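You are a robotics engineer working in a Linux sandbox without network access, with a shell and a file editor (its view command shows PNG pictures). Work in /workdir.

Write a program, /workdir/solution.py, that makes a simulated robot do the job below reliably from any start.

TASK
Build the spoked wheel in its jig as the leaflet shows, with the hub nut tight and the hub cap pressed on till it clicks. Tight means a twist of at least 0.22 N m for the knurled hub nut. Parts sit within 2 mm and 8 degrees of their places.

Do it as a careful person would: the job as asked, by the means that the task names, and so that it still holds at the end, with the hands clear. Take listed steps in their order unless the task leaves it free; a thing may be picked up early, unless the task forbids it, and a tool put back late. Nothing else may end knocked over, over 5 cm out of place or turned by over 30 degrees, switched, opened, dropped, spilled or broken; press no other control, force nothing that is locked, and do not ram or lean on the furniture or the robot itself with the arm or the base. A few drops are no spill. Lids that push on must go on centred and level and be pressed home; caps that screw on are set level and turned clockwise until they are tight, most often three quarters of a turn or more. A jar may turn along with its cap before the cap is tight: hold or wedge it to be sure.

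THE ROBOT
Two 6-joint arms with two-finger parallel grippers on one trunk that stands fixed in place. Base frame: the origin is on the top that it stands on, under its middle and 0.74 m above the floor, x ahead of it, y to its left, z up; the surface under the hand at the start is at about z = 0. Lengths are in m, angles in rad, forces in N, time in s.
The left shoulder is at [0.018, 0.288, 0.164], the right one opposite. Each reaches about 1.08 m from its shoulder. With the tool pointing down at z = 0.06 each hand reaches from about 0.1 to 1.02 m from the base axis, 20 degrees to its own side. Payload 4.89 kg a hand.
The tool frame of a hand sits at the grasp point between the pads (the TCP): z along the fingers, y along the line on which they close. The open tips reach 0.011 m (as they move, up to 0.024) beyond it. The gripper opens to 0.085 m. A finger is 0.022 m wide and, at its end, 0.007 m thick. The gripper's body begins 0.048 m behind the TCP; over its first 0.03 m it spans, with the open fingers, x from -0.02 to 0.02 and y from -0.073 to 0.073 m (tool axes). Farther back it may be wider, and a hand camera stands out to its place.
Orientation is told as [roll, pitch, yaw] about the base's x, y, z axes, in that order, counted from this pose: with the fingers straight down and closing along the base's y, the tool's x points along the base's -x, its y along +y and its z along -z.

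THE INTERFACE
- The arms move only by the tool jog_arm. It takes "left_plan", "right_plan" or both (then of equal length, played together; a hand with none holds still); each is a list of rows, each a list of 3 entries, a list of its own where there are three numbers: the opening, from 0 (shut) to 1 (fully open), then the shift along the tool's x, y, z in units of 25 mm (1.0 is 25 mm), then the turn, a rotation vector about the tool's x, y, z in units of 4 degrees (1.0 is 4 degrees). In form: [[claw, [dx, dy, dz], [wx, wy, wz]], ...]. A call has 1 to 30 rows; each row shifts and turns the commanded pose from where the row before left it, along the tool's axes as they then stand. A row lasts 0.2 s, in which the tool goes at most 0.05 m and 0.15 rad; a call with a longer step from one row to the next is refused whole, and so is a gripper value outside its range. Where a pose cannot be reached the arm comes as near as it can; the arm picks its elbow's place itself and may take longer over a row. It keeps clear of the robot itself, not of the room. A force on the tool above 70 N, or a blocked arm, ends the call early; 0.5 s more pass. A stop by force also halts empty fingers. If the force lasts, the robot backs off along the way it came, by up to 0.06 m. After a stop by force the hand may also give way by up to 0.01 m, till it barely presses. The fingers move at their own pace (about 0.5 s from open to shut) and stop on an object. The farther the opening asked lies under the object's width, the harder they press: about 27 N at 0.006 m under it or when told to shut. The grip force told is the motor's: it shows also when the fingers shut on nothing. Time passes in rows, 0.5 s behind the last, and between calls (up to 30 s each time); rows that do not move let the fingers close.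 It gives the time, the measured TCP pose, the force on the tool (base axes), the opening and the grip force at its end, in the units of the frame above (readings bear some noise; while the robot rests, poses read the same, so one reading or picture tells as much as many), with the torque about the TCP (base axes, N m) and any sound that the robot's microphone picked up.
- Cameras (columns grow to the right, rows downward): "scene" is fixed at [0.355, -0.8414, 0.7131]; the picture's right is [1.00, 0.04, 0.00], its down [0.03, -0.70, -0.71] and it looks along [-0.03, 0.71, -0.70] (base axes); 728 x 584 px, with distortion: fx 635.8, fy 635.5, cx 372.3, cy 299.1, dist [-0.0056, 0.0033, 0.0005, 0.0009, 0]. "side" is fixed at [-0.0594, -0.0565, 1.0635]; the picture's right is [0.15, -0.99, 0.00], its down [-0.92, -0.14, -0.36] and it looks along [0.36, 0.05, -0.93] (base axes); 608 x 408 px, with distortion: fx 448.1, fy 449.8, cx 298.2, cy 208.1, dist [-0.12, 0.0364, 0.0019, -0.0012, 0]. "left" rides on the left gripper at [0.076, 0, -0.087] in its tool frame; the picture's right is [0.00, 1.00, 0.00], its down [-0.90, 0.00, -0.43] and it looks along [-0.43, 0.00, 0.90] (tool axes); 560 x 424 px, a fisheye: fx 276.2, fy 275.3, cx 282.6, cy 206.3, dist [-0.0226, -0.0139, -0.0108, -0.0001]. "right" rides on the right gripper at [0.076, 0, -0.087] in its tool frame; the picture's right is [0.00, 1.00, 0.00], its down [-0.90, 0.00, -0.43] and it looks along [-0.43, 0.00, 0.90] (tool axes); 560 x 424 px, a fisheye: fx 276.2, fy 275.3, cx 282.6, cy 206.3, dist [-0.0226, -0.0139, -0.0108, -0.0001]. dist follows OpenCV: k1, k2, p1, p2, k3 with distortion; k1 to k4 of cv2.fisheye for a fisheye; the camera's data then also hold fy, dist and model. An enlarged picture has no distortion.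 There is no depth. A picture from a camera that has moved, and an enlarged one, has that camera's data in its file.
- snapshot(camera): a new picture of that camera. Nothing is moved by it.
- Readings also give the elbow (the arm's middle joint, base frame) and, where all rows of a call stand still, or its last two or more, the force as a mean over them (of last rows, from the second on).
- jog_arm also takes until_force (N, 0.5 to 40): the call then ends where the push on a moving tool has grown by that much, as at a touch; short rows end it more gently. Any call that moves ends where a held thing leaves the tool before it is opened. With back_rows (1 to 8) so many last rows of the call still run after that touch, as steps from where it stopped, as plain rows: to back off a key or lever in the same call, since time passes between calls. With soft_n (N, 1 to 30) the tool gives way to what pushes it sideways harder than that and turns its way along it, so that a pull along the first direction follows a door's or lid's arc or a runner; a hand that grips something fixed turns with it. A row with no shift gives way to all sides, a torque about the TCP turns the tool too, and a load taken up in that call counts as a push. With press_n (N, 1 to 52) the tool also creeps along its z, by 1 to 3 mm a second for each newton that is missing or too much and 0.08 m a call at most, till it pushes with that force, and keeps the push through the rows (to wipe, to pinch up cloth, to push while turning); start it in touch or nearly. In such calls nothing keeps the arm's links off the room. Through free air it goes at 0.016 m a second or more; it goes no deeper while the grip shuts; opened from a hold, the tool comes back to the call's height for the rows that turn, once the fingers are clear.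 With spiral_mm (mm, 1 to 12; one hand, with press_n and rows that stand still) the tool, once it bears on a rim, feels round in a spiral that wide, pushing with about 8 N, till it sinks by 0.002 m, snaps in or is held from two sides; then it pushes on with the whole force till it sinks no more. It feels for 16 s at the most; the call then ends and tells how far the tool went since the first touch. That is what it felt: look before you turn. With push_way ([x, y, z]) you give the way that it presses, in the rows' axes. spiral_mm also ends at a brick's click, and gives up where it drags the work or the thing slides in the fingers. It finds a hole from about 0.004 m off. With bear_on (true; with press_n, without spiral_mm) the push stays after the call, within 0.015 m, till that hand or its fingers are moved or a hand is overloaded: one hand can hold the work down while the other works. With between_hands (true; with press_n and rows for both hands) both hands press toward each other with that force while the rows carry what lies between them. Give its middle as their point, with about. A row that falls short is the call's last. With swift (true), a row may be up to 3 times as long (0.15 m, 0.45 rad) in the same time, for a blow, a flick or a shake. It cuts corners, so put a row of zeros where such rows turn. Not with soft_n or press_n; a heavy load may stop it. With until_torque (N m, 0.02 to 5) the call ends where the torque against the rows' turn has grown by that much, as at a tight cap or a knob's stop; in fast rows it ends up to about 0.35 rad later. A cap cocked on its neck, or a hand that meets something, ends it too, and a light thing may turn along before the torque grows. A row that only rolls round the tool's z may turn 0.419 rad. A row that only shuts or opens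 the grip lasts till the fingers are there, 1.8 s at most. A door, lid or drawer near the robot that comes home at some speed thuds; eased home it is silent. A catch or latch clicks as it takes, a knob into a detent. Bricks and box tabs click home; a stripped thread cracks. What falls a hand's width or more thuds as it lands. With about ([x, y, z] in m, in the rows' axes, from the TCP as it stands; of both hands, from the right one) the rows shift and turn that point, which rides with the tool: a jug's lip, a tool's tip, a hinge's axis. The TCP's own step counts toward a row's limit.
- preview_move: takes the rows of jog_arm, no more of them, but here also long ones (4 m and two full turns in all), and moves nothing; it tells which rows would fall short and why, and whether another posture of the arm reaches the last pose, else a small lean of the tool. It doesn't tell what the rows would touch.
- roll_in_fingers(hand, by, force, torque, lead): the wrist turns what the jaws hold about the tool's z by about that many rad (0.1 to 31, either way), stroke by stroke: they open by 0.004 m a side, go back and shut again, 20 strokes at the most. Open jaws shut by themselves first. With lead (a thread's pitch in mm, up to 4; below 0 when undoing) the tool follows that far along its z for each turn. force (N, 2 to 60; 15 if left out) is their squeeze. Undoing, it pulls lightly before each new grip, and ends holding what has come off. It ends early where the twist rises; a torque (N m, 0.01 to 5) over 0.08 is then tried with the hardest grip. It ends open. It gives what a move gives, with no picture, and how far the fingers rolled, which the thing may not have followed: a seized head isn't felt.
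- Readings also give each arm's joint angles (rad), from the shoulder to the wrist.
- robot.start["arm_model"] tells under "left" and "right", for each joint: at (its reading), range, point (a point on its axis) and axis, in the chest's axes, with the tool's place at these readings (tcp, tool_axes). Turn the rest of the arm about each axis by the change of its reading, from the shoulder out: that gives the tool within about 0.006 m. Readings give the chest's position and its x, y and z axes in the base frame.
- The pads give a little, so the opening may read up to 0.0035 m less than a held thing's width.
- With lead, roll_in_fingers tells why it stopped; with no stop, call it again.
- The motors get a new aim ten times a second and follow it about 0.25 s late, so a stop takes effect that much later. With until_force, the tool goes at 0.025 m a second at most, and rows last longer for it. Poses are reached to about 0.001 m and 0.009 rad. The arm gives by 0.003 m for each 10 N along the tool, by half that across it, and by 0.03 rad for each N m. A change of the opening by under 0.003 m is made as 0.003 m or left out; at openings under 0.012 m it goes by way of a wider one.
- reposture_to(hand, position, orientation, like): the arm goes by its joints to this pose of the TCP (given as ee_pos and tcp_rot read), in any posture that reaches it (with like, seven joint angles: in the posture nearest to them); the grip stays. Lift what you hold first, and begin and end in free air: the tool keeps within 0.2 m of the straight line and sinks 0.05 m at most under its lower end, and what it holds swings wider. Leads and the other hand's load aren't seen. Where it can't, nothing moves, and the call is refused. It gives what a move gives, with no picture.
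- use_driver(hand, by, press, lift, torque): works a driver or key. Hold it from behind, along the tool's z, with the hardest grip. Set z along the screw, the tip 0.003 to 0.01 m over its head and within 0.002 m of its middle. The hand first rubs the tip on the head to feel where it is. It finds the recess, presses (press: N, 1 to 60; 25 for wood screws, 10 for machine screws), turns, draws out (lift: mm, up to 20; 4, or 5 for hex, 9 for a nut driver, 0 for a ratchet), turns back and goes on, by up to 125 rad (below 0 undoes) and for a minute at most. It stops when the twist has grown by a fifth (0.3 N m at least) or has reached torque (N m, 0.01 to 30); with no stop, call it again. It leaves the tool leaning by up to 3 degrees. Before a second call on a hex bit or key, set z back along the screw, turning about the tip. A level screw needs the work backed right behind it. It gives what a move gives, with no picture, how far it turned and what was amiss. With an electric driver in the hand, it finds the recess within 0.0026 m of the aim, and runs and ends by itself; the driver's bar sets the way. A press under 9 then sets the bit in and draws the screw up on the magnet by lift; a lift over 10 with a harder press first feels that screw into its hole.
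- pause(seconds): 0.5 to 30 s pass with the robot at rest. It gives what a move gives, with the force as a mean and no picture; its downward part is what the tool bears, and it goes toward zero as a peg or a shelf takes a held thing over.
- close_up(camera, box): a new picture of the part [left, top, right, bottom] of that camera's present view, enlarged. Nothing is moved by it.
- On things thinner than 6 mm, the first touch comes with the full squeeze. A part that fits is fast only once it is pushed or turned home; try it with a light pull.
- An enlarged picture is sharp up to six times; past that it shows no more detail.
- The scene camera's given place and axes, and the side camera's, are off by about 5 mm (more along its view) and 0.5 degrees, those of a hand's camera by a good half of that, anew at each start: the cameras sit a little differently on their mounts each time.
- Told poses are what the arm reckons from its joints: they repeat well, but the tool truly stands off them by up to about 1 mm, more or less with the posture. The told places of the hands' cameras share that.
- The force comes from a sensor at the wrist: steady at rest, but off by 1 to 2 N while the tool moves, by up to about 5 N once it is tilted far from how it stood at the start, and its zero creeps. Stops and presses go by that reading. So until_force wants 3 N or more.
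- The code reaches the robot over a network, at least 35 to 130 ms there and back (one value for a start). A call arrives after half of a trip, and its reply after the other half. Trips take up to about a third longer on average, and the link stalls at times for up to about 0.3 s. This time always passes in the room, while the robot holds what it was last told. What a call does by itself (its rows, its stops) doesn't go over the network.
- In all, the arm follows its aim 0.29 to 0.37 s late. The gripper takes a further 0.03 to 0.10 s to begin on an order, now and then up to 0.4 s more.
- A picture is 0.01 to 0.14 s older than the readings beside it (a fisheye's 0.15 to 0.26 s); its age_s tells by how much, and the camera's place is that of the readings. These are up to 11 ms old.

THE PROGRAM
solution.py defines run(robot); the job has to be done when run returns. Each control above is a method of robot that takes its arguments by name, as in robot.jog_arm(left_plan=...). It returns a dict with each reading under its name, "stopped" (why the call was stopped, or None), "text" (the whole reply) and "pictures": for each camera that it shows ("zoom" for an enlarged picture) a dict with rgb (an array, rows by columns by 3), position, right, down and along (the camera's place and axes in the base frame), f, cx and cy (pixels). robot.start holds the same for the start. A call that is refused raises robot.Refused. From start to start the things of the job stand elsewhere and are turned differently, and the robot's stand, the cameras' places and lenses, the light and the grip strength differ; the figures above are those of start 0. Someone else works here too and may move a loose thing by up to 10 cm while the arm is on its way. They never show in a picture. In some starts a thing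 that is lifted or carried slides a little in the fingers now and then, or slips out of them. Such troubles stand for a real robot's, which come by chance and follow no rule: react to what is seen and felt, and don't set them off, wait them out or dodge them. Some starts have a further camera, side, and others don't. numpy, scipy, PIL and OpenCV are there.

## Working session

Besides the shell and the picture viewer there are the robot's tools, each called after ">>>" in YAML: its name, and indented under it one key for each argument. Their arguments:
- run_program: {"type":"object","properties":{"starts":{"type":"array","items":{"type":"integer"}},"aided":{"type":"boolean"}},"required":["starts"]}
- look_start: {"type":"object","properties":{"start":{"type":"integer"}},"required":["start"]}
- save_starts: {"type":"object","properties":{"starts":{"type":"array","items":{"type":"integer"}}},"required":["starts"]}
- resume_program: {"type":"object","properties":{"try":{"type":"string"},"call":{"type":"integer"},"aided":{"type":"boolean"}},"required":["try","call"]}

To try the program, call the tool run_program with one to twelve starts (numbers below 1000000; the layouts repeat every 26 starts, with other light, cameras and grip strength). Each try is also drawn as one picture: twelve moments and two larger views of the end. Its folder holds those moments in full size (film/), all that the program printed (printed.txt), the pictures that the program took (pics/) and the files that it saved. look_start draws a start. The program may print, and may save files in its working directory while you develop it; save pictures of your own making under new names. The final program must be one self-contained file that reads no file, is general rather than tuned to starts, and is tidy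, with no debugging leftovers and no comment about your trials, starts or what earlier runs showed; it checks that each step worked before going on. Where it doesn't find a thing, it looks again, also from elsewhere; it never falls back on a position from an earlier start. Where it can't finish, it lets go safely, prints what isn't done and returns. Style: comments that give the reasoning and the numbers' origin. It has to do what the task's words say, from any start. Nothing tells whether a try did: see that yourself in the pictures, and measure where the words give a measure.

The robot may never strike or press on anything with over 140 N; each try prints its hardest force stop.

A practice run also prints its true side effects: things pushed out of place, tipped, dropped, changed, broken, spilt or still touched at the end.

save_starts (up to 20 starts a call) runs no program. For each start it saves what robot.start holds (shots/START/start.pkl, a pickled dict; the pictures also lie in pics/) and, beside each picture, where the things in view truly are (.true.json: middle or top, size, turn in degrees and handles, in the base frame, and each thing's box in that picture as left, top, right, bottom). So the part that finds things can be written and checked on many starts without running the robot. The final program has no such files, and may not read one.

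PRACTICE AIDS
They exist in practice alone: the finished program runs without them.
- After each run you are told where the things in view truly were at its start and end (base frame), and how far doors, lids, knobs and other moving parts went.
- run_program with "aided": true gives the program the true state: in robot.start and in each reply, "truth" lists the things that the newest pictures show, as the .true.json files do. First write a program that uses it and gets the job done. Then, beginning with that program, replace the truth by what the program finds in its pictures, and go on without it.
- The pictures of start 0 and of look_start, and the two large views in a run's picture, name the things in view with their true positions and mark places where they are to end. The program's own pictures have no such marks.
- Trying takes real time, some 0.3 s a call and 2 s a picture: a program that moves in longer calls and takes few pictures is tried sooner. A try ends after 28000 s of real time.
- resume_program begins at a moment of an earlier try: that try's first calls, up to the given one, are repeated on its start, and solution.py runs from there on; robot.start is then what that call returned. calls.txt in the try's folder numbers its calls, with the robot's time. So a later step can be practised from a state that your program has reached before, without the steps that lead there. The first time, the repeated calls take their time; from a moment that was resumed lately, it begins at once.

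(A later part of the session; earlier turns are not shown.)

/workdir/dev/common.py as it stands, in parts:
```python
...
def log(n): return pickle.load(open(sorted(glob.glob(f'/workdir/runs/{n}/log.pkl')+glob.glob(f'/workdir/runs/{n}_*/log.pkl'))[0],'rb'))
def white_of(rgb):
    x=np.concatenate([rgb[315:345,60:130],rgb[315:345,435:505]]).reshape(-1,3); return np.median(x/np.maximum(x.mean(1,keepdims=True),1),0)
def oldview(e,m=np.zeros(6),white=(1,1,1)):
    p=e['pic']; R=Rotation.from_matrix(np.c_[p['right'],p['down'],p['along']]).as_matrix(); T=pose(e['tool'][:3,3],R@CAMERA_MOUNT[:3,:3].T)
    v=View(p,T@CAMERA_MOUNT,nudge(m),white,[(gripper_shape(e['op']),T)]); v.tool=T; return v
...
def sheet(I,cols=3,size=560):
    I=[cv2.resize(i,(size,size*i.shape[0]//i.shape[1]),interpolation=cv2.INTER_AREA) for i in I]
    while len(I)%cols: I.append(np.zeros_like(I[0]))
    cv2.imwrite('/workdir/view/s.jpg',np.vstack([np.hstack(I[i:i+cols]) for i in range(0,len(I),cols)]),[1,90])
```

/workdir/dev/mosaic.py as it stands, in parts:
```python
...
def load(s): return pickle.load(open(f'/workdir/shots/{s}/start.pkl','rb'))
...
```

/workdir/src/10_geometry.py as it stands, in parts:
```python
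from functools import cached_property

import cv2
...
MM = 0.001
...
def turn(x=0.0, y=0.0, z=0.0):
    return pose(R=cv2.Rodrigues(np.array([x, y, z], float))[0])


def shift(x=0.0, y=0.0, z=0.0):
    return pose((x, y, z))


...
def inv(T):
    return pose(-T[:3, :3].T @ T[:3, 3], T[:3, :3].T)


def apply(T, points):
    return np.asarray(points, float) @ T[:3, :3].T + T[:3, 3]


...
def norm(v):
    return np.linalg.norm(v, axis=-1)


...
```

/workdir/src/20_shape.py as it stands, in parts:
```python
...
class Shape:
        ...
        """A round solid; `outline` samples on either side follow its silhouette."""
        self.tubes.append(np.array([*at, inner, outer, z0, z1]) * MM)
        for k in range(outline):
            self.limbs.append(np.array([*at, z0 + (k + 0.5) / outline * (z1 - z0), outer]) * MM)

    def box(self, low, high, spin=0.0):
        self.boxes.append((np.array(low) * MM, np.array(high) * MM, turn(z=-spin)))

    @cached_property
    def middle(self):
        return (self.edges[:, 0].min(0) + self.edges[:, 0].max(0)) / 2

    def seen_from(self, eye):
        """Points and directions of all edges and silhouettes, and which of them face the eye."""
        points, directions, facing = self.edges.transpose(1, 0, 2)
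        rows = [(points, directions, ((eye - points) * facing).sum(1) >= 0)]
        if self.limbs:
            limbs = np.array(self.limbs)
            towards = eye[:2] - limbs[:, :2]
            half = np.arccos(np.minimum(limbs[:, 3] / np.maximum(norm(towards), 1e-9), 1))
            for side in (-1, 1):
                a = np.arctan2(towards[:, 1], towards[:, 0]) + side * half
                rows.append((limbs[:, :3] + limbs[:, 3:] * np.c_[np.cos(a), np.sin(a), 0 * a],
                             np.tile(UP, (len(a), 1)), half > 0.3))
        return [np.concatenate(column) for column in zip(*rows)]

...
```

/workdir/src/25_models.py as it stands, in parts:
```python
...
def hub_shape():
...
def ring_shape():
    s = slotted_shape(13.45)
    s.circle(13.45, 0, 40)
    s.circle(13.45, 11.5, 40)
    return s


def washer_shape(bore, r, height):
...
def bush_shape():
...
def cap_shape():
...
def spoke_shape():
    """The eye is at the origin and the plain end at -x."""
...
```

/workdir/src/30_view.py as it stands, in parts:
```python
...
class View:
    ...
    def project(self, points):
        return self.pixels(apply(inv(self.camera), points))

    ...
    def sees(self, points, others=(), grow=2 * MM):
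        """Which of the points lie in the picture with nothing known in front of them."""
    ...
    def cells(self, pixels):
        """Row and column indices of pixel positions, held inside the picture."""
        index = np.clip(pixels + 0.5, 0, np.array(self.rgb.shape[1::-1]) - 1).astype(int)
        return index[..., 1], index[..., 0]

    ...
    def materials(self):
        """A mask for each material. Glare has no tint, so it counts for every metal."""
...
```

```bash
cd /workdir && cat dev/common.py dev/t1.py dev/arm0.py; cat solution.py | tail -80
```

```text
import glob,pickle,sys,time
for f in sorted(glob.glob('/workdir/src/[1-9]*.py')): exec(compile(open(f).read(),f,'exec'))
np.set_printoptions(precision=3,suppress=True,linewidth=220)
def log(n): return pickle.load(open(sorted(glob.glob(f'/workdir/runs/{n}/log.pkl')+glob.glob(f'/workdir/runs/{n}_*/log.pkl'))[0],'rb'))
def white_of(rgb):
    x=np.concatenate([rgb[315:345,60:130],rgb[315:345,435:505]]).reshape(-1,3); return np.median(x/np.maximum(x.mean(1,keepdims=True),1),0)
def oldview(e,m=np.zeros(6),white=(1,1,1)):
    p=e['pic']; R=Rotation.from_matrix(np.c_[p['right'],p['down'],p['along']]).as_matrix(); T=pose(e['tool'][:3,3],R@CAMERA_MOUNT[:3,:3].T)
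    v=View(p,T@CAMERA_MOUNT,nudge(m),white,[(gripper_shape(e['op']),T)]); v.tool=T; return v
def draw(v,items=(),others=(),hand=False,text=''):
    im=np.zeros((560,560,3),np.uint8); im[:v.rgb.shape[0],:v.rgb.shape[1]]=v.rgb[:,:,::-1]
    if hand:
        uv=np.stack(np.meshgrid(np.arange(4,556,6),np.arange(4,556,6)),-1).reshape(-1,2); P=apply(v.camera,np.c_[(uv-v.centre)/v.focal,np.ones(len(uv))]*.3)
        for u in v.project(P)[~v.sees(P,grow=0)]: cv2.circle(im,tuple(u.round().astype(int).tolist()),1,(0,200,255),-1)
    for sh,P,*c in items:
        for p in v.outline(sh,P,others)[1]: cv2.circle(im,tuple(np.round(p*16).astype(int).tolist()),10,c[0] if c else (255,0,255),-1,cv2.LINE_AA,4)
    cv2.putText(im,text,(4,20),0,.7,(0,255,255),2); return im
def sheet(I,cols=3,size=560):
    I=[cv2.resize(i,(size,size*i.shape[0]//i.shape[1]),interpolation=cv2.INTER_AREA) for i in I]
    while len(I)%cols: I.append(np.zeros_like(I[0]))
    cv2.imwrite('/workdir/view/s.jpg',np.vstack([np.hstack(I[i:i+cols]) for i in range(0,len(I),cols)]),[1,90])
exec(open('dev/common.py').read())
m=np.array([2.591,0.509,1.566,-2.216,-1.712,0.419])*1e-3
S=dict(hub=(hub_shape(),.051),spoke=(spoke_shape(),-.004),ring=(ring_shape(),.003),nut=(washer_shape(13.4,20.8,11),.003),bush=(bush_shape(),.027),cap=(cap_shape(),.005))
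I=[]
for n in ('013','015','016'):
    for e in log(n):
        k,_,w=e['tag'].partition('_')
        if w in('hand','over') and e['hand']=='right':
            sh,zt=S[k]; zt+=.002*(n=='016' and k=='bush'); v=oldview(e,m); H=shift(z=tip_reach(e['op'])+zt)@FINGERS_DOWN@shift(x=-sh.middle[0]); t=time.time()
            P=best_of([v],sh,[v.tool@H],np.linspace(-.004,.004,9)[:,None]*v.tool[:3,0],.7*MM)
            out=[]
            for sp in ([2e-3,.5e-3,.3e-3,.004,.006,.05],[2e-3,.5e-3,2e-3,.02,.15,.05]):
                Q=fit([v],sh,P,np.array(sp),1.5*MM,axes=v.tool); d=inv(v.tool)@Q
                out.append(f'{(apply(d,sh.middle)-apply(H,sh.middle))*1e3} {np.degrees(rotvec(d@inv(H))).round(1)} {support([v],sh,Q):.2f}')
            print(n,e['tag'],*out,round(time.time()-t,2),round(v.grain,1))
            if w=='over' and (k!='spoke' or len(I)==1) and n!='016': I.append(draw(v,[(sh,Q)],hand=True))
sheet(I,3,480)
import pickle
np.set_printoptions(precision=4,suppress=True,linewidth=200)
LOG=[]
class Arm:
    def __init__(s,robot,side,st): s.robot=robot; s.side=side; s.st=st; s.claw=WIDE_OPEN; s.lens=View(robot.snapshot(camera=side)['pictures'][side])
    @property
    def tool(s): return pose(s.st[s.side+'_ee_pos'],Rotation.from_euler('xyz',s.st[s.side+'_tcp_rot']).as_matrix())@FINGERS_DOWN
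    @property
    def joints(s): return np.delete(s.st[s.side+'_joint angles'],2)
    def follow(s,poses,**kw):
        rows=[]
        for a,b in zip([s.tool]+poses,poses):
            d=inv(a)@b; rows.append([s.claw/WIDE_OPEN,(d[:3,3]/0.025).tolist(),(np.degrees(rotvec(d))/4).tolist()])
        for i in range(0,len(rows),30):
            r=s.robot.jog_arm(**{s.side+'_plan':rows[i:i+30]},**kw); s.st.update(r)
            if r['stopped']: print('STOP',r['stopped'][:70]); return
        e=inv(poses[-1])@s.tool
        if norm(e[:3,3])>0.003: print('ERR',e[:3,3])
    def go(s,T): s.follow(swept(s.side,s.tool,T)+[T])
    def byj(s,q):
        q0=s.joints; n=int(np.ceil(abs(q-q0).max()/0.06)); s.follow([tool_at(s.side,q0+(q-q0)*k/n) for k in range(1,n+1)])
    def zoom(s,c,rad,tag):
        s.lens.camera=s.tool@CAMERA_MOUNT; u=s.lens.project(c); h=276*rad/norm(c-s.lens.camera[:3,3])
        box=np.clip(np.r_[u-h,u+h],0,[560,424,560,424]).astype(int).tolist()
        p=s.robot.close_up(camera=s.side,box=box)['pictures']['zoom']; LOG.append(dict(tag=tag,hand=s.side,pic=p,tool=s.tool,op=s.st[s.side+'_opening']))
    def snap(s,tag,cam=None):
        cam=cam or s.side
        p=s.robot.snapshot(camera=cam)['pictures'][cam]; LOG.append(dict(tag=tag,hand=s.side,pic=p,tool=s.tool,op=s.st[s.side+'_opening']))
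    def look(s,c,rad,tag,yaw=0,pitch=0,dist=0.07,off=0):
        c=np.array(c); s.go(fingers_down(*c,yaw,pitch)@shift(-off,0,-dist)); s.zoom(c,rad,tag)
PARK=np.array([1.48,0,0.35,0.35,np.pi/2,0])

def tip_reach(opening):
    """How far the fingertips stand beyond the TCP: the links swing forward as they close.

    Measured by touching the table with these openings.
    """
    return np.interp(opening / MM, [10, 20, 30, 42, 57, 70, 85], [24.3, 24.2, 23.5, 22.2, 19.5, 16.1, 11.0]) * MM


def fingers_down(x, y, z, yaw=0.0, pitch=0.0):
    return shift(x, y, z) @ turn(z=yaw) @ turn(y=pitch) @ FINGERS_DOWN


def straight(start, end, step=0.04, turn_step=0.13):
    """Poses from start (left out) to end, within a row's limits of 0.05 m and 0.15 rad."""
    way, spin = end[:3, 3] - start[:3, 3], rotvec(inv(start) @ end)
    n = int(np.ceil(max(norm(way) / step, norm(spin) / turn_step, 1e-6)))
    return [shift(*way * k / n) @ start @ turn(*spin * k / n) for k in range(1, n + 1)]


def swept(side, start, end):
    """Like straight(), but the wrist rolls the way round that keeps it off its stop. None if out of reach."""
    first, last = joints_for(side, start), joints_for(side, end)
    if first is None or last is None:
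        return None
    sense = 1 if side == "right" else -1
    a, b = start @ turn(z=-sense * first[5]), end @ turn(z=-sense * last[5])
    way, spin = b[:3, 3] - a[:3, 3], rotvec(inv(a) @ b)
    roll = sense * (last[5] - first[5])
    n = int(np.ceil(max(norm(way) / 0.04, norm(spin + roll * UP) / 0.13, 1e-6)))
    return [shift(*way * k / n) @ a @ turn(*spin * k / n) @ turn(z=sense * first[5] + roll * k / n)
            for k in range(1, n + 1)]


import pickle
np.set_printoptions(precision=4,suppress=True,linewidth=200)
LOG=[]
class Arm:
    def __init__(s,robot,side,st): s.robot=robot; s.side=side; s.st=st; s.claw=WIDE_OPEN; s.lens=View(robot.snapshot(camera=side)['pictures'][side])
    @property
    def tool(s): return pose(s.st[s.side+'_ee_pos'],Rotation.from_euler('xyz',s.st[s.side+'_tcp_rot']).as_matrix())@FINGERS_DOWN
    @property
    def joints(s): return np.delete(s.st[s.side+'_joint angles'],2)
    def follow(s,poses,**kw):
        rows=[]
        for a,b in zip([s.tool]+poses,poses):
            d=inv(a)@b; rows.append([s.claw/WIDE_OPEN,(d[:3,3]/0.025).tolist(),(np.degrees(rotvec(d))/4).tolist()])
        for i in range(0,len(rows),30):
            r=s.robot.jog_arm(**{s.side+'_plan':rows[i:i+30]},**kw); s.st.update(r)
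            if r['stopped']: print('STOP',r['stopped'][:70]); return
        e=inv(poses[-1])@s.tool
        if norm(e[:3,3])>0.003: print('ERR',e[:3,3])
    def go(s,T): s.follow(swept(s.side,s.tool,T)+[T])
    def byj(s,q):
        q0=s.joints; n=int(np.ceil(abs(q-q0).max()/0.06)); s.follow([tool_at(s.side,q0+(q-q0)*k/n) for k in range(1,n+1)])
    def zoom(s,c,rad,tag):
        s.lens.camera=s.tool@CAMERA_MOUNT; u=s.lens.project(c); h=276*rad/norm(c-s.lens.camera[:3,3])
        box=np.clip(np.r_[u-h,u+h],0,[560,424,560,424]).astype(int).tolist()
        p=s.robot.close_up(camera=s.side,box=box)['pictures']['zoom']; LOG.append(dict(tag=tag,hand=s.side,pic=p,tool=s.tool,op=s.st[s.side+'_opening']))
    def snap(s,tag,cam=None):
        cam=cam or s.side
        p=s.robot.snapshot(camera=cam)['pictures'][cam]; LOG.append(dict(tag=tag,hand=s.side,pic=p,tool=s.tool,op=s.st[s.side+'_opening']))
    def look(s,c,rad,tag,yaw=0,pitch=0,dist=0.07,off=0):
        c=np.array(c); s.go(fingers_down(*c,yaw,pitch)@shift(-off,0,-dist)); s.zoom(c,rad,tag)
PARK=np.array([1.48,0,0.35,0.35,np.pi/2,0])
def run(robot):
    st=dict(robot.start); Lf,R=Arm(robot,'left',st),Arm(robot,'right',st)
    try:
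        LOG.append(dict(tag='start',pic=robot.start['pictures']['scene'],truth=robot.start.get('truth')))
        for A,sg in((Lf,1),(R,-1)):
            T=A.tool; T[2,3]=.38; A.go(T); A.go(fingers_down(.38,sg*.28,.38))
            if A is Lf: Lf.byj(PARK*[0.3,1,1,1,1,1]); Lf.byj(PARK)
        for x,y,yaw in ((.5,-.33,0),(.33,-.4,0),(.13,-.15,0),(.19,.2,0),(.46,.2,0)):
            R.byj(joints_for('right',fingers_down(x,y,.35,yaw))); R.follow([fingers_down(x,y,.35,yaw)])
            for box in ([70,15,290,235],[275,15,495,235]):
                p=robot.close_up(camera='right',box=box)['pictures']['zoom']; LOG.append(dict(tag='survey',hand='right',pic=p,tool=R.tool,op=st['right_opening']))
            R.snap('wide')
    except Exception as e:
        import traceback; print(traceback.format_exc())
    finally: pickle.dump(LOG,open('log.pkl','wb'))
```

```bash
cd /workdir && cat dev/p4.py | head -120; echo ......; cat dev/p5.py | head -80; ls shots | head -60; ls shots/0 shots/0/pics; cat shots/0/pics/*scene*.true.json | head -80
```

```text
def truth(robot):
    out={}
    for cam in ('scene',):
        r=robot.snapshot(camera=cam)
        t=r['truth']
        return t
def things(t):
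    if isinstance(t,dict):
        return t.get('things') or sum([v['things'] if isinstance(v,dict) else v for v in t.values()],[])
    return t
def settle(A,T):
    for i in range(3):
        if norm(A.tool[:3,3]-T[:3,3])<0.0006 and norm(rotvec(inv(A.tool)@T))<0.007: break
        A.follow([T,T])
def pick(A,p,yaw,w,ztip):
    A.claw=min(w+0.016,.085); T=fingers_down(p[0],p[1],ztip+tip_reach(w),yaw)
    A.go(fingers_down(p[0],p[1],.15,yaw)); A.go(shift(z=.04)@T); settle(A,shift(z=.04)@T); A.go(T); settle(A,T)
    A.claw=max(w-.008,0); A.follow([T,T,T]); print('grip',A.st[A.side+'_opening'],A.st[A.side+'_gripper_force'],A.st[A.side+'_contact_force'])
    A.go(fingers_down(p[0],p[1],.15,yaw))
def rep(A,tag):
    s=A.st; k=A.side
    print(tag,'t',s['t'],np.array(s[k+'_ee_pos'])*1e3,'F',s[k+'_contact_force'],'T',s[k+'_wrist_torque'],'op',s[k+'_opening'],{a:b for a,b in s.items() if 'sound' in a or 'heard' in a})
def lower(A,p,yaw,w,ztip,above,tag,rad=.04):
    T=fingers_down(p[0],p[1],ztip+tip_reach(w),yaw)
    A.zoom(apply(A.tool,[0,0,.025]),rad,tag+'_hand')
    A.go(fingers_down(p[0],p[1],.15,yaw)); A.go(shift(z=above)@T); settle(A,shift(z=above)@T)
    A.zoom(apply(A.tool,[0,0,.025]),rad,tag+'_over')
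    A.follow(straight(A.tool,shift(z=-.002)@T,.003),until_force=6); rep(A,tag); print('   err',(A.tool[:3,3]-T[:3,3])*1e3)
    return T
def release(A,w,tag,J):
    T=A.tool; A.claw=w+.012; A.follow([T,T,T]); T=T.copy(); T[2,3]=.15; A.go(T); A.zoom(J+[0,0,.03],.11,tag+'_done'); A.zoom(J+[0,0,.05],.04,tag+'_done')
def park(A):
    sg=1 if A.side=='left' else -1
    A.go(fingers_down(.35,sg*.1,.33)); A.go(fingers_down(.38,sg*.28,.38)); A.byj(PARK*[0.3,1,1,1,1,1]); A.byj(PARK)
def unpark(A):
    sg=1 if A.side=='left' else -1
    A.byj(PARK*[0.3,1,1,1,1,1]); A.byj(joints_for(A.side,fingers_down(.38,sg*.28,.38)))
def run(robot):
    st=dict(robot.start); Lf,R=Arm(robot,'left',st),Arm(robot,'right',st)
    try:
        th=things(st['truth']); get=lambda n:[t for t in th if t['name']==n]
        print(type(st['truth']),len(th))
        J=np.array([.3059,-.0354,0])
        Lf.go(fingers_down(.38,.28,.38)); Lf.byj(PARK*[0.3,1,1,1,1,1]); Lf.byj(PARK)
        R.go(fingers_down(.38,-.28,.38)); R.go(fingers_down(.3,.2,.3))
        h=get('wheel hub')[0]; y=wrap(np.radians(h['yaw']+18),2*np.pi/5)
        pick(R,h['centre'],y,.022,.051); R.go(fingers_down(.3,.3,.15,y)); lower(R,J,0,.022,.051+.0145,.018,'hub',.05); release(R,.022,'hub',J)
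        A=R
        def txt(): print([l for l in st['text'].split('\n') if not l.startswith(('left','right','chest','t:'))])
        A.go(fingers_down(.38,-.3,.15,-1.57))
        pick(A,get('flanged axle bush')[0]['centre'],-1.57,.021,.029); A.go(fingers_down(.38,-.3,.15,-1.57)); T=lower(A,J+[0,.0008,0],-1.57,.021,.029+.0485,.034,'bush')
        A.follow([A.tool]*5,press_n=10,spiral_mm=2); rep(A,'spiral'); txt(); A.zoom(apply(A.tool,[0,0,.025]),.04,'b')
        for f in (10,20):
            A.follow([A.tool]*8,press_n=f); rep(A,f); txt()
        A.zoom(apply(A.tool,[0,0,.025]),.04,'b')
        release(A,.021,'bush',J)
        A.go(fingers_down(.38,-.3,.15,3))
        pick(A,get('domed hub cap')[0]['centre'],3,.031,.005); lower(A,J,3,.031,.005+.066,.026,'cap')
        for f in (5,10):
            A.follow([A.tool]*8,press_n=f); rep(A,f); txt()
        A.zoom(apply(A.tool,[0,0,.025]),.04,'b')
        release(A,.031,'cap',J)
        A.claw=0; A.go(fingers_down(*J[:2],.13,3)); settle(A,fingers_down(*J[:2],.13,3)); A.follow(straight(A.tool,shift(z=-.03)@A.tool,.003),until_force=4); rep(A,'touch')
        for f in (10,15,20,25,30,40,50):
            A.follow([A.tool]*8,press_n=f); rep(A,f); txt()
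        release(A,.031,'cap',J)
        for yaw,pitch in ((3,-.5),(1.57,-.7),(0,-.7)): A.look(J+[0,0,.075],.03,'capside',yaw,pitch,.08)
    except Exception as e:
        import traceback; print(traceback.format_exc())
    finally: pickle.dump(LOG,open('log.pkl','wb'))
......
def truth(robot):
    out={}
    for cam in ('scene',):
        r=robot.snapshot(camera=cam)
        t=r['truth']
        return t
def things(t):
    if isinstance(t,dict):
        return t.get('things') or sum([v['things'] if isinstance(v,dict) else v for v in t.values()],[])
    return t
def settle(A,T):
    for i in range(3):
        if norm(A.tool[:3,3]-T[:3,3])<0.0006 and norm(rotvec(inv(A.tool)@T))<0.007: break
        A.follow([T,T])
def pick(A,p,yaw,w,ztip):
    A.claw=min(w+0.016,.085); T=fingers_down(p[0],p[1],ztip+tip_reach(w),yaw)
    A.go(fingers_down(p[0],p[1],.15,yaw)); A.go(shift(z=.04)@T); settle(A,shift(z=.04)@T); A.go(T); settle(A,T)
    A.claw=max(w-.008,0); A.follow([T,T,T]); print('grip',A.st[A.side+'_opening'],A.st[A.side+'_gripper_force'],A.st[A.side+'_contact_force'])
    A.go(fingers_down(p[0],p[1],.15,yaw))
def rep(A,tag):
    s=A.st; k=A.side
    print(tag,'t',s['t'],np.array(s[k+'_ee_pos'])*1e3,'F',s[k+'_contact_force'],'T',s[k+'_wrist_torque'],'op',s[k+'_opening'],{a:b for a,b in s.items() if 'sound' in a or 'heard' in a})
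def lower(A,p,yaw,w,ztip,above,tag,rad=.04):
    T=fingers_down(p[0],p[1],ztip+tip_reach(w),yaw)
    A.zoom(apply(A.tool,[0,0,.025]),rad,tag+'_hand')
    A.go(fingers_down(p[0],p[1],.15,yaw)); A.go(shift(z=above)@T); settle(A,shift(z=above)@T)
    A.zoom(apply(A.tool,[0,0,.025]),rad,tag+'_over')
    A.follow(straight(A.tool,shift(z=-.002)@T,.003),until_force=6); rep(A,tag); print('   err',(A.tool[:3,3]-T[:3,3])*1e3)
    return T
def release(A,w,tag,J):
    T=A.tool; A.claw=w+.012; A.follow([T,T,T]); T=T.copy(); T[2,3]=.15; A.go(T); A.zoom(J+[0,0,.03],.11,tag+'_done'); A.zoom(J+[0,0,.05],.04,tag+'_done')
def park(A):
    sg=1 if A.side=='left' else -1
    A.go(fingers_down(.35,sg*.1,.33)); A.go(fingers_down(.38,sg*.28,.38)); A.byj(PARK*[0.3,1,1,1,1,1]); A.byj(PARK)
def unpark(A):
    sg=1 if A.side=='left' else -1
    A.byj(PARK*[0.3,1,1,1,1,1]); A.byj(joints_for(A.side,fingers_down(.38,sg*.28,.38)))
def run(robot):
    st=dict(robot.start); Lf,R=Arm(robot,'left',st),Arm(robot,'right',st)
    try:
        th=things(st['truth']); get=lambda n:[t for t in th if t['name']==n]
        print(type(st['truth']),len(th))
        J=np.array([.3059,-.0354,0])
        Lf.go(fingers_down(.45,.35,.38)); A=R
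        R.go(fingers_down(.38,-.28,.38)); A.claw=.02; A.go(fingers_down(J[0],J[1]+.1085,.15)); A.look(J,.13,'jig',0,0,.17,.02)
        T=fingers_down(J[0],J[1]+.1085,.05+.024); A.go(shift(z=.03)@T); A.go(T); settle(A,T); A.claw=0; A.follow([T]*4); rep(A,'grip')
        for k in list(range(1,9))+list(range(7,-7,-1)):
            U=shift(*J)@turn(z=-np.radians(k*.7))@shift(*-J)@T; A.follow([U,U]); d=A.tool[:3,3]-J; print(k,round(np.degrees(np.arctan2(d[0],d[1])),2),st['right_contact_force'])
        A.claw=.02; A.follow([A.tool]*3); A.go(shift(z=.05)@A.tool)
        for y in (0,1.57,3,-1.57): A.look(J,.15,'jig',y,0.5,.24,0)
    except Exception as e:
        import traceback; print(traceback.format_exc())
    finally: pickle.dump(LOG,open('log.pkl','wb'))
0
1
10
100
102
11
12
128
13
14
15
16
17
18
19
2
20
21
23
24
25
26
27
28
29
3
30
31
4
40
48
49
5
50
6
7
74
75
76
8
9
shots/0:
pics
start.pkl

shots/0/pics:
000_left.json
000_left.png
000_left.true.json
000_right.json
000_right.png
000_right.true.json
000_scene.json
000_scene.png
000_scene.true.json
000_side.json
000_side.png
000_side.true.json
{"time_s": 0.0, "things": [{"name": "wheel hub", "centre": [0.377, 0.173, 0.031], "size": [0.056, 0.056, 0.062], "yaw": -96.0, "tilt": 0, "foot_top_z": [0.0, 0.062], "box": [392, 164, 421, 203]}, {"name": "slotted hub ring", "centre": [0.611, 0.22, 0.008], "size": [0.056, 0.056, 0.016], "yaw": 10.0, "tilt": 0, "foot_top_z": [0.0, 0.017]}, {"name": "hub cover", "centre": [0.415, -0.219, 0.005], "size": [0.056, 0.056, 0.009], "yaw": -125.0, "tilt": 0, "foot_top_z": [0.0, 0.009], "box": [412, 332, 451, 364]}, {"name": "steel spoke", "centre": [0.191, 0.275, 0.022], "size": [0.09, 0.016, 0.004], "yaw": 22.0, "tilt": 0, "foot_top_z": [0.02, 0.024], "box": [293, 147, 337, 160]}, {"name": "steel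 spoke", "centre": [0.207, 0.239, 0.022], "size": [0.09, 0.016, 0.004], "yaw": 23.0, "tilt": 0, "foot_top_z": [0.02, 0.024], "box": [298, 157, 344, 170]}, {"name": "steel spoke", "centre": [0.222, 0.203, 0.022], "size": [0.09, 0.016, 0.004], "yaw": 24.0, "tilt": 0, "foot_top_z": [0.02, 0.024], "box": [304, 167, 351, 181]}, {"name": "steel spoke", "centre": [0.238, 0.168, 0.022], "size": [0.09, 0.016, 0.004], "yaw": 25.0, "tilt": 0, "foot_top_z": [0.02, 0.024], "box": [311, 177, 357, 192]}, {"name": "steel spoke", "centre": [0.254, 0.132, 0.022], "size": [0.09, 0.016, 0.004], "yaw": 24.0, "tilt": 0, "foot_top_z": [0.02, 0.024], "box": [317, 188, 365, 204]}, {"name": "steel spoke", "centre": [0.273, -0.184, 0.022], "size": [0.09, 0.016, 0.004], "yaw": -1.0, "tilt": 0, "foot_top_z": [0.02, 0.024], "box": [307, 315, 366, 326]}, {"name": "steel spoke", "centre": [0.272, -0.223, 0.022], "size": [0.09, 0.016, 0.004], "yaw": -2.0, "tilt": 0, "foot_top_z": [0.02, 0.024], "box": [302, 333, 365, 346]}, {"name": "steel spoke", "centre": [0.27, -0.262, 0.022], "size": [0.09, 0.016, 0.004], "yaw": -4.0, "tilt": 0, "foot_top_z": [0.02, 0.024], "box": [298, 353, 362, 367]}, {"name": "steel spoke", "centre": [0.269, -0.301, 0.022], "size": [0.09, 0.016, 0.004], "yaw": -2.0, "tilt": 0, "foot_top_z": [0.02, 0.024], "box": [293, 375, 360, 389]}, {"name": "steel spoke", "centre": [0.267, -0.34, 0.022], "size": [0.09, 0.016, 0.004], "yaw": -1.0, "tilt": 0, "foot_top_z": [0.02, 0.024], "box": [288, 399, 357, 411]}, {"name": "flanged axle bush", "centre": [0.467, -0.079, 0.018], "size": [0.021, 0.021, 0.036], "yaw": 24.0, "tilt": 0, "foot_top_z": [0.0, 0.036], "box": [456, 265, 471, 288]}, {"name": "knurled hub nut", "centre": [0.198, -0.4, 0.006], "size": [0.042, 0.042, 0.011], "yaw": 85.0, "tilt":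 0, "foot_top_z": [0.0, 0.011], "box": [247, 432, 281, 465]}, {"name": "domed hub cap", "centre": [0.071, -0.286, 0.012], "size": [0.032, 0.032, 0.023], "yaw": -167.0, "tilt": 0, "foot_top_z": [0.0, 0.023], "box": [180, 361, 201, 386]}]}
```

View /workdir/start0/pics/000_scene.png

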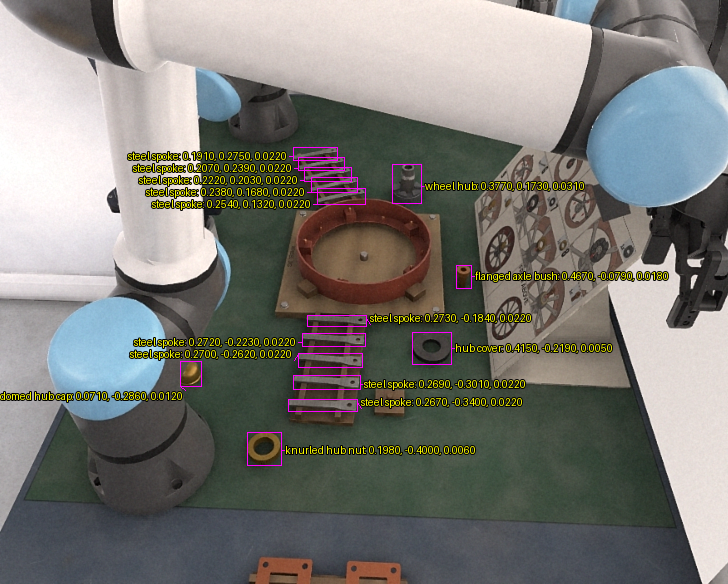

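```bash
cd /workdir && cat > dev/layouts.py <<'E'
import json,glob,collections
import numpy as np
LAY=collections.defaultdict(list)
for f in glob.glob('/workdir/shots/*/pics/*.true.json'):
    n=int(f.split('/')[3])%26
    for t in json.load(open(f))['things']:
        if not any(o['name']==t['name'] and np.linalg.norm(np.subtract(o['centre'],t['centre']))<.015 for o in LAY[n]): LAY[n].append(t)
if __name__=='__main__':
    print({t['name'] for n in LAY for t in LAY[n]})
    for n in sorted(LAY):
        print(n,' '.join(f"{t['name'].split()[-1]}({t['centre'][0]*1e3:.0f},{t['centre'][1]*1e3:.0f}{','+str(int(t['yaw'])) if 'leaf' in t['name'] else ''})" for t in sorted(LAY[n],key=lambda t:t['name']) if 'spoke' not in t['name']),sum('steel spoke' in t['name'] for t in LAY[n]))
E
python3 dev/layouts.py; cat dev/sheet.py; cat dev/mosaic.py
```

```text
{'domed hub cap', 'steel spoke', 'wheel hub', 'knurled hub nut', 'leaflet', 'peg board', 'flanged axle bush', 'hub cover', 'slotted hub ring'}
0 cap(71,-286) bush(467,-79) cover(415,-219) nut(198,-400) ring(611,219) hub(377,173) 10
1 cap(378,-406) bush(301,-481) cover(370,-206) nut(499,-336) ring(402,253) hub(70,201) 10
2 cap(162,-256) bush(414,-374) cover(321,-470) nut(87,-189) ring(432,276) hub(389,129) 10
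3 cap(344,-242) bush(407,-354) cover(548,-385) nut(561,-275) ring(289,215) hub(409,386) 10
4 cap(442,-417) bush(412,-311) cover(388,-221) nut(52,-295) leaflet(587,-103,-85) ring(489,173) hub(584,314) 10
5 cap(387,-395) bush(46,-154) cover(361,-245) nut(445,-322) ring(366,214) hub(329,382) 10
6 cap(489,-208) bush(464,-270) cover(366,-218) nut(408,-426) ring(303,384) hub(437,330) 10
7 cap(463,-437) bush(377,-302) cover(396,-520) nut(413,-240) ring(366,314) hub(358,211) 10
8 cap(362,-261) bush(184,-427) cover(572,-261) nut(155,-231) ring(374,278) hub(117,290) 10
9 cap(491,-377) bush(200,-502) cover(356,-253) nut(377,-446) ring(364,140) hub(376,262) 10
10 cap(370,-458) bush(504,-395) cover(76,-276) nut(354,-281) ring(364,141) hub(311,359) 10
11 cap(293,-489) bush(141,-245) cover(551,-388) nut(376,-468) ring(463,276) hub(187,401) 10
12 cap(426,-411) bush(419,-358) cover(101,-202) nut(484,-389) ring(371,338) hub(380,221) 10
13 cap(426,-349) bush(450,-8) cover(316,-471) nut(406,-249) ring(193,428) hub(356,279) 10
14 cap(340,-284) bush(404,-367) cover(-10,-202) nut(214,-486) ring(369,120) hub(301,236) 10
15 cap(348,-213) bush(218,-474) cover(498,-319) nut(305,-454) ring(347,165) hub(390,417) 10
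16 cap(457,-268) bush(584,-268) cover(359,-233) nut(322,-391) ring(368,196) hub(329,398) 10
17 cap(526,-272) bush(434,-185) cover(191,-481) nut(453,-337) ring(444,173) hub(395,336) 10
18 cap(564,-385) bush(314,-276) cover(356,-200) nut(435,-313) ring(392,154) hub(293,419) 10
19 cap(124,-197) bush(488,-276) cover(381,-212) nut(454,-332) ring(315,151) hub(539,353) 10
20 cap(457,-410) bush(536,-246) cover(430,-270) nut(280,-414) ring(175,304) hub(426,155) 10
21 cap(478,-391) bush(319,-252) cover(596,-203) nut(540,-357) ring(278,244) hub(321,379) 10
22 cap(155,-164) bush(363,-206) cover(459,-441) nut(434,-266) ring(335,373) hub(361,231) 10
23 cap(293,-432) bush(369,-197) cover(415,-201) nut(382,-391) ring(508,244) hub(328,371) 10
24 cap(485,-377) bush(96,-267) cover(588,-406) nut(365,-529) leaflet(579,-90,-88) board(356,-370) ring(406,167) hub(447,277) 10
25 cap(606,-343) bush(358,-443) cover(449,-238) nut(458,-421) ring(346,250) hub(553,238) 10
import sys,pickle,cv2,numpy as np,glob,re
run=sorted(glob.glob('/workdir/runs/*'))[-1] if sys.argv[1]=='-' else glob.glob('/workdir/runs/'+sys.argv[1]+'*')[0]
L=pickle.load(open(run+'/log.pkl','rb'))
pat=sys.argv[2]; cols=int(sys.argv[3]) if len(sys.argv)>3 else 3; S=int(sys.argv[4]) if len(sys.argv)>4 else 560
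I=[]
for i,e in enumerate(L):
    if re.fullmatch(pat,e['tag']) or str(i) in pat.split(','):
        im=e['pic']['rgb'][:,:,::-1]; k=S/max(im.shape[:2]); im=cv2.resize(im,None,fx=k,fy=k,interpolation=cv2.INTER_AREA if k<1 else cv2.INTER_CUBIC)
        t=np.zeros((S,S,3),np.uint8); t[:im.shape[0],:im.shape[1]]=im[:S,:S]
        cv2.putText(t,f"{i} {e['tag']}",(4,18),0,0.6,(0,255,255),1); I.append(t)
while len(I)%cols: I.append(np.zeros((S,S,3),np.uint8))
cv2.imwrite('/workdir/view/s.jpg',np.vstack([np.hstack(I[i:i+cols]) for i in range(0,len(I),cols)]),[1,92])
import pickle,cv2,numpy as np,os,json,glob
def load(s): return pickle.load(open(f'/workdir/shots/{s}/start.pkl','rb'))
ss=[s for s in range(26) if os.path.exists(f'shots/{s}/start.pkl')]
for k in range(0,len(ss),9):
    im=np.zeros((3*480,3*640,3),np.uint8)
    for i,s in enumerate(ss[k:k+9]):
        d=load(s); p=d['pictures']['scene']['rgb']
        p=cv2.resize(p,(640,480),interpolation=cv2.INTER_AREA)[:,:,::-1].copy()
        cv2.putText(p,str(s),(5,30),0,1,(0,255,255),2)
        im[i//3*480:i//3*480+480,i%3*640:i%3*640+640]=p
    cv2.imwrite(f'view/scenes{k//9}.jpg',im)
for s in ss:
    d=load(s)
    T={}
    for f in glob.glob(f'shots/{s}/pics/*.true.json'):
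        for t in json.load(open(f))['things']:
            T[(t['name'],tuple(t['centre']))]=t
    print(s,list(d['pictures']),[ (p['rgb'].shape[:2],p.get('model')) for p in d['pictures'].values()][:2],d['left_ee_pos'],d['right_ee_pos'],d['chest position'],d['chest axes'][0])
    print('   spokes',sum(1 for k in T if 'spoke' in k[0]), set((k[0],tuple(t['size'])) for k,t in T.items() if 'spoke' in k[0]))
    print('   ',[(k[0],k[1],t['size'][0],t['size'][2]) for k,t in T.items() if 'spoke' not in k[0]])
```

```bash
cd /workdir && cat > dev/t2.py <<'E'
exec(open('dev/common.py').read())
I=[]
for n in sys.argv[1:]:
    L=log('019_start'+n)
    I+=[e['pic']['rgb'][:,:,::-1] for e in L if e['tag']=='wide']+[cv2.resize(L[0]['pic']['rgb'][:,:,::-1],(560,424))]
sheet(I,3,560)
E
python3 dev/t2.py 13
```

```text
(no output)
```

View /workdir/view/s.jpg

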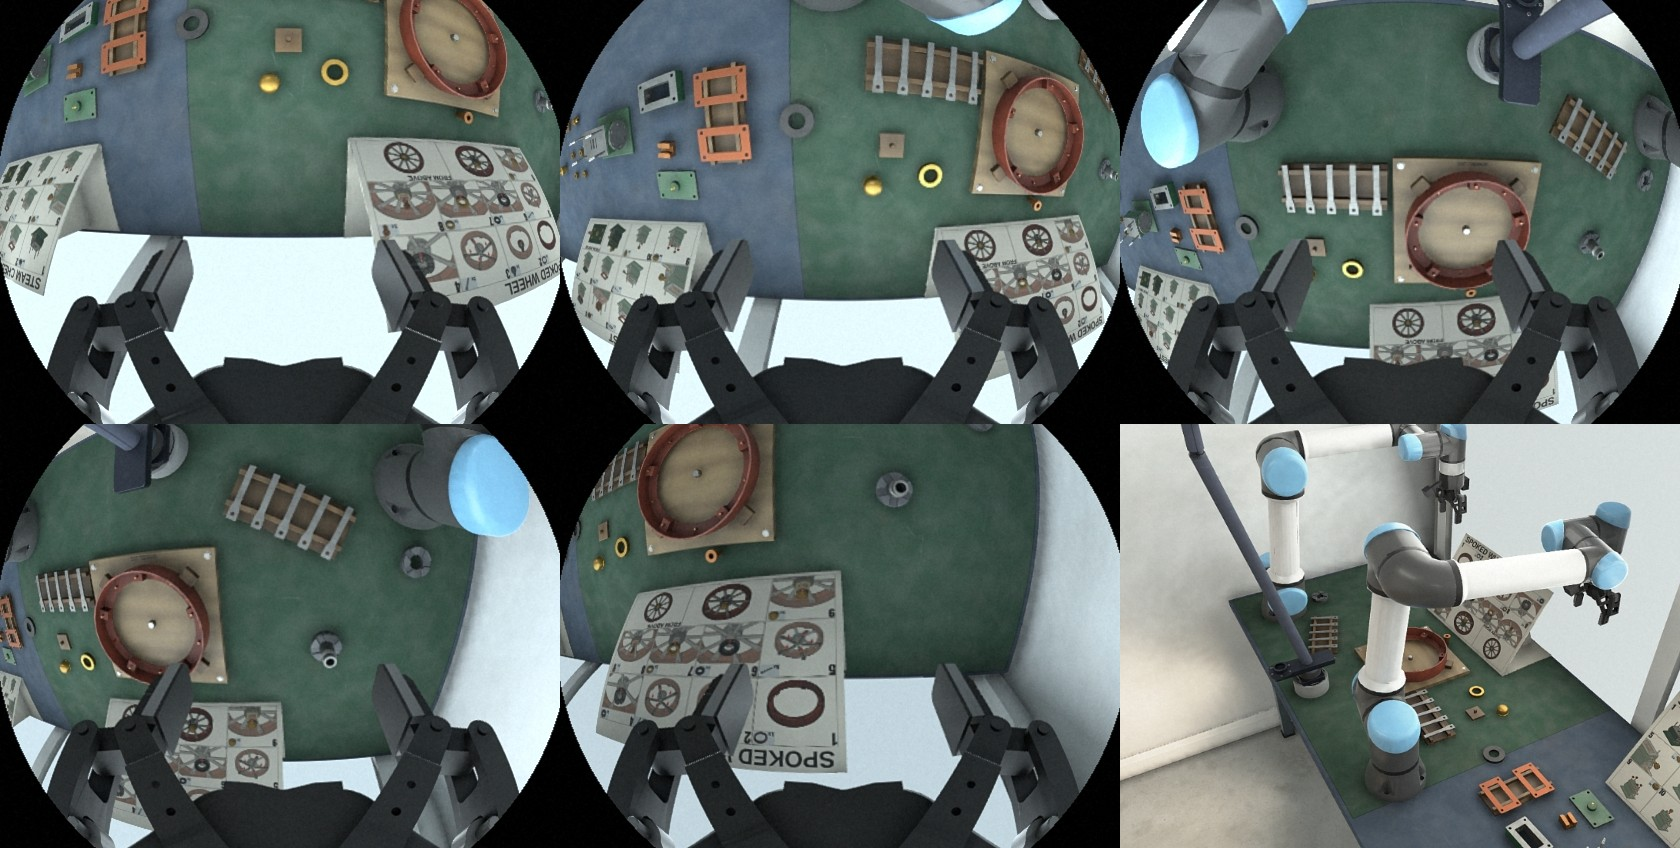

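```bash
cd /workdir && python3 - <<'E'
import re
s=open('src/20_shape.py').read()
s=s.replace('''    def seen_from(self, eye):''','''    @cached_property
    def corners(self):
        """Points round the rims of all solids: whichever way the thing lies, it rests on some of them."""
        a = np.arange(16) * np.pi / 8
        points = [np.c_[x + r * np.cos(a), y + r * np.sin(a), z + 0 * a] for x, y, _, r, *ends in self.tubes for z in ends]
        points += [apply(inv(back), list(product(*zip(low, high)))) for low, high, back in self.boxes]
        return np.concatenate(points)

    def seen_from(self, eye):''')
open('src/20_shape.py','w').write(s)
s=open('src/10_geometry.py').read()
s=s.replace('from functools import cached_property\n','from dataclasses import dataclass\nfrom functools import cached_property\nfrom itertools import product\n')
open('src/10_geometry.py','w').write(s)
E
cat > src/27_kinds.py <<'E'
@dataclass(eq=False)
class Kind:
    """A kind of part: how it looks, how it is held and how it goes on."""
    name: str
    shape: Shape
    material: str
    width: float            # between the pads
    grips: tuple            # points to hold it by (mm), the best first
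    depth: float            # how far the fingertips pass such a point
    entry: float            # how far over its seat it first meets what guides it
    tilts: tuple = (0,)     # the ways it can lie, in degrees from upright
    period: float = 0.0     # the turn after which it looks the same; 0 if it is round
    count: int = 1

    def resting(self, tilt):
        """Its pose when it lies at this tilt with its middle over the origin."""
        tilted = turn(y=tilt) @ shift(*-self.shape.middle)
        return shift(z=-apply(tilted, self.shape.corners)[:, 2].min()) @ tilted

    def spins(self, tilt, blur):
        """Turns about the vertical, close enough together that no edge jumps by over twice the blur."""
        period = self.period if abs(np.sin(tilt)) < 0.1 else 2 * np.pi
        radius = norm(self.shape.corners - self.shape.middle).max()
        return np.linspace(0, period, 1 + int(period * radius / (2 * blur)), endpoint=False)


# The grips keep the fingertips off whatever is already built round the part's seat.
HUB = Kind("hub", hub_shape(), "steel", 26 * MM, ((0, 0, 38),), 6 * MM, 11 * MM, (0, 90, 110), FIFTH)
SPOKE = Kind("spoke", spoke_shape(), "steel", 10 * MM, ((-36, 0, 2), (-31, 0, 2), (-50, 0, 2)), 6 * MM, 9 * MM,
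             period=2 * np.pi, count=10)
RING = Kind("ring", ring_shape(), "steel", 56 * MM, ((0, 0, 7),), 5 * MM, 45.5 * MM, (0, 180, 90), FIFTH)
COVER = Kind("cover", washer_shape(13.55, 28, 9), "steel", 55.5 * MM, ((0, 0, 5),), 3.5 * MM, 29 * MM)
NUT = Kind("nut", washer_shape(13.4, 20.8, 11), "brass", 41.6 * MM, ((0, 0, 6),), 3.5 * MM, 15 * MM)
BUSH = Kind("bush", bush_shape(), "bronze", 21 * MM, ((0, 0, 32),), 3 * MM, 28 * MM, (0, 83, 180))
CAP = Kind("cap", cap_shape(), "brass", 31 * MM, ((0, 0, 10),), 5 * MM, 14 * MM, (0, 180, 93))
KINDS = (HUB, RING, COVER, NUT, CAP, BUSH, SPOKE)      # of look-alikes, the one with more detail comes first


@dataclass(eq=False)
class Part:
    kind: Kind
    place: np.ndarray
    built: bool = False

    @property
    def middle(self):
        return apply(self.place, self.kind.shape.middle)

    @property
    def foot(self):
        return apply(self.place, self.kind.shape.corners)[:, 2].min()


E
cat > dev/t3.py <<'E'
exec(open('dev/common.py').read())
exec(open('dev/layouts.py').read().split("if __name__")[0])
print([t for t in LAY[24] if t['name'] in('peg board','leaflet')])
I=[]
X,Y=np.meshgrid(np.arange(-.08,.86,.005),np.arange(-.8,.72,.005),indexing='ij'); C=np.c_[X.ravel(),Y.ravel(),0*X.ravel()]
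for n in (0,1,4,8,10,11,13,14,17,21,23,24):
    L=log(f'019_start{n}'); W=[e for e in L if e['tag']=='wide']; V=[oldview(e,white=white_of(e['pic']['rgb'])) for e in W]
    cnt=0; b=0; out=[]
    for v in V:
        g=cv2.GaussianBlur(v.rgb.astype(np.float32),(0,0),1).mean(-1); m=np.median(g[v.materials['mat']&(g>8)])
        M=(v.materials['mat']|v.materials['table'])&(g<1.8*m)&(g>.3*m)
        s=v.sees(C); cnt=cnt+s; b=b+(s&M[v.cells(v.project(C))])
        out.append((round(m),round(np.median(g[v.cells(v.project(C[s&(C[:,1]<-.5)&(C[:,1]>-.56)&(C[:,0]>.2)&(C[:,0]<.65)]))])/m,2) if v is V[0] else 0,round(np.median(g[v.cells(v.project(C[s&(C[:,0]>.75)]))])/m,2) if v is V[0] else 0))
    print(n,out)
    im=np.stack([(b>0)*120,(b>=2)*120,(b>cnt/2)*120],-1).reshape(*X.shape,3).astype(np.uint8); im[(cnt==0).reshape(X.shape)]=(0,0,255); I.append(im)
sheet(I,4,400)
E
python3 dev/t3.py
```

```text
[{'name': 'peg board', 'centre': [0.356, -0.37, 0.01], 'size': [0.04, 0.04, 0.02], 'yaw': -90.0, 'tilt': 0, 'foot_top_z': [0.0, 0.02], 'box': [320, 258, 332, 268]}, {'name': 'leaflet', 'centre': [0.579, -0.09, 0.133], 'size': [0.42, 0.193, 0.265], 'yaw': -88.0, 'tilt': 0, 'foot_top_z': [0.0, 0.265], 'box': [296, 141, 394, 254]}]
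0 [(66, np.float32(1.16), np.float32(2.25)), (76, 0, 0), (64, 0, 0), (60, 0, 0), (65, 0, 0)]
1 [(84, np.float32(1.14), np.float32(1.85)), (84, 0, 0), (75, 0, 0), (69, 0, 0), (77, 0, 0)]
4 [(106, np.float32(1.18), np.float32(1.88)), (105, 0, 0), (102, 0, 0), (91, 0, 0), (87, 0, 0)]
8 [(92, np.float32(1.18), np.float32(1.89)), (95, 0, 0), (90, 0, 0), (76, 0, 0), (75, 0, 0)]
10 [(95, np.float32(0.96), np.float32(2.25)), (103, 0, 0), (85, 0, 0), (86, 0, 0), (90, 0, 0)]
11 [(93, np.float32(1.14), np.float32(1.82)), (99, 0, 0), (95, 0, 0), (85, 0, 0), (78, 0, 0)]
13 [(92, np.float32(1.15), np.float32(1.91)), (91, 0, 0), (83, 0, 0), (74, 0, 0), (67, 0, 0)]
14 [(94, np.float32(1.11), np.float32(1.76)), (91, 0, 0), (88, 0, 0), (82, 0, 0), (88, 0, 0)]
17 [(80, np.float32(1.13), np.float32(1.92)), (83, 0, 0), (81, 0, 0), (68, 0, 0), (67, 0, 0)]
21 [(85, np.float32(1.16), np.float32(2.53)), (88, 0, 0), (80, 0, 0), (76, 0, 0), (69, 0, 0)]
23 [(83, np.float32(1.17), np.float32(1.94)), (85, 0, 0), (76, 0, 0), (73, 0, 0), (71, 0, 0)]
24 [(72, np.float32(1.12), np.float32(1.9)), (84, 0, 0), (61, 0, 0), (70, 0, 0), (64, 0, 0)]
```

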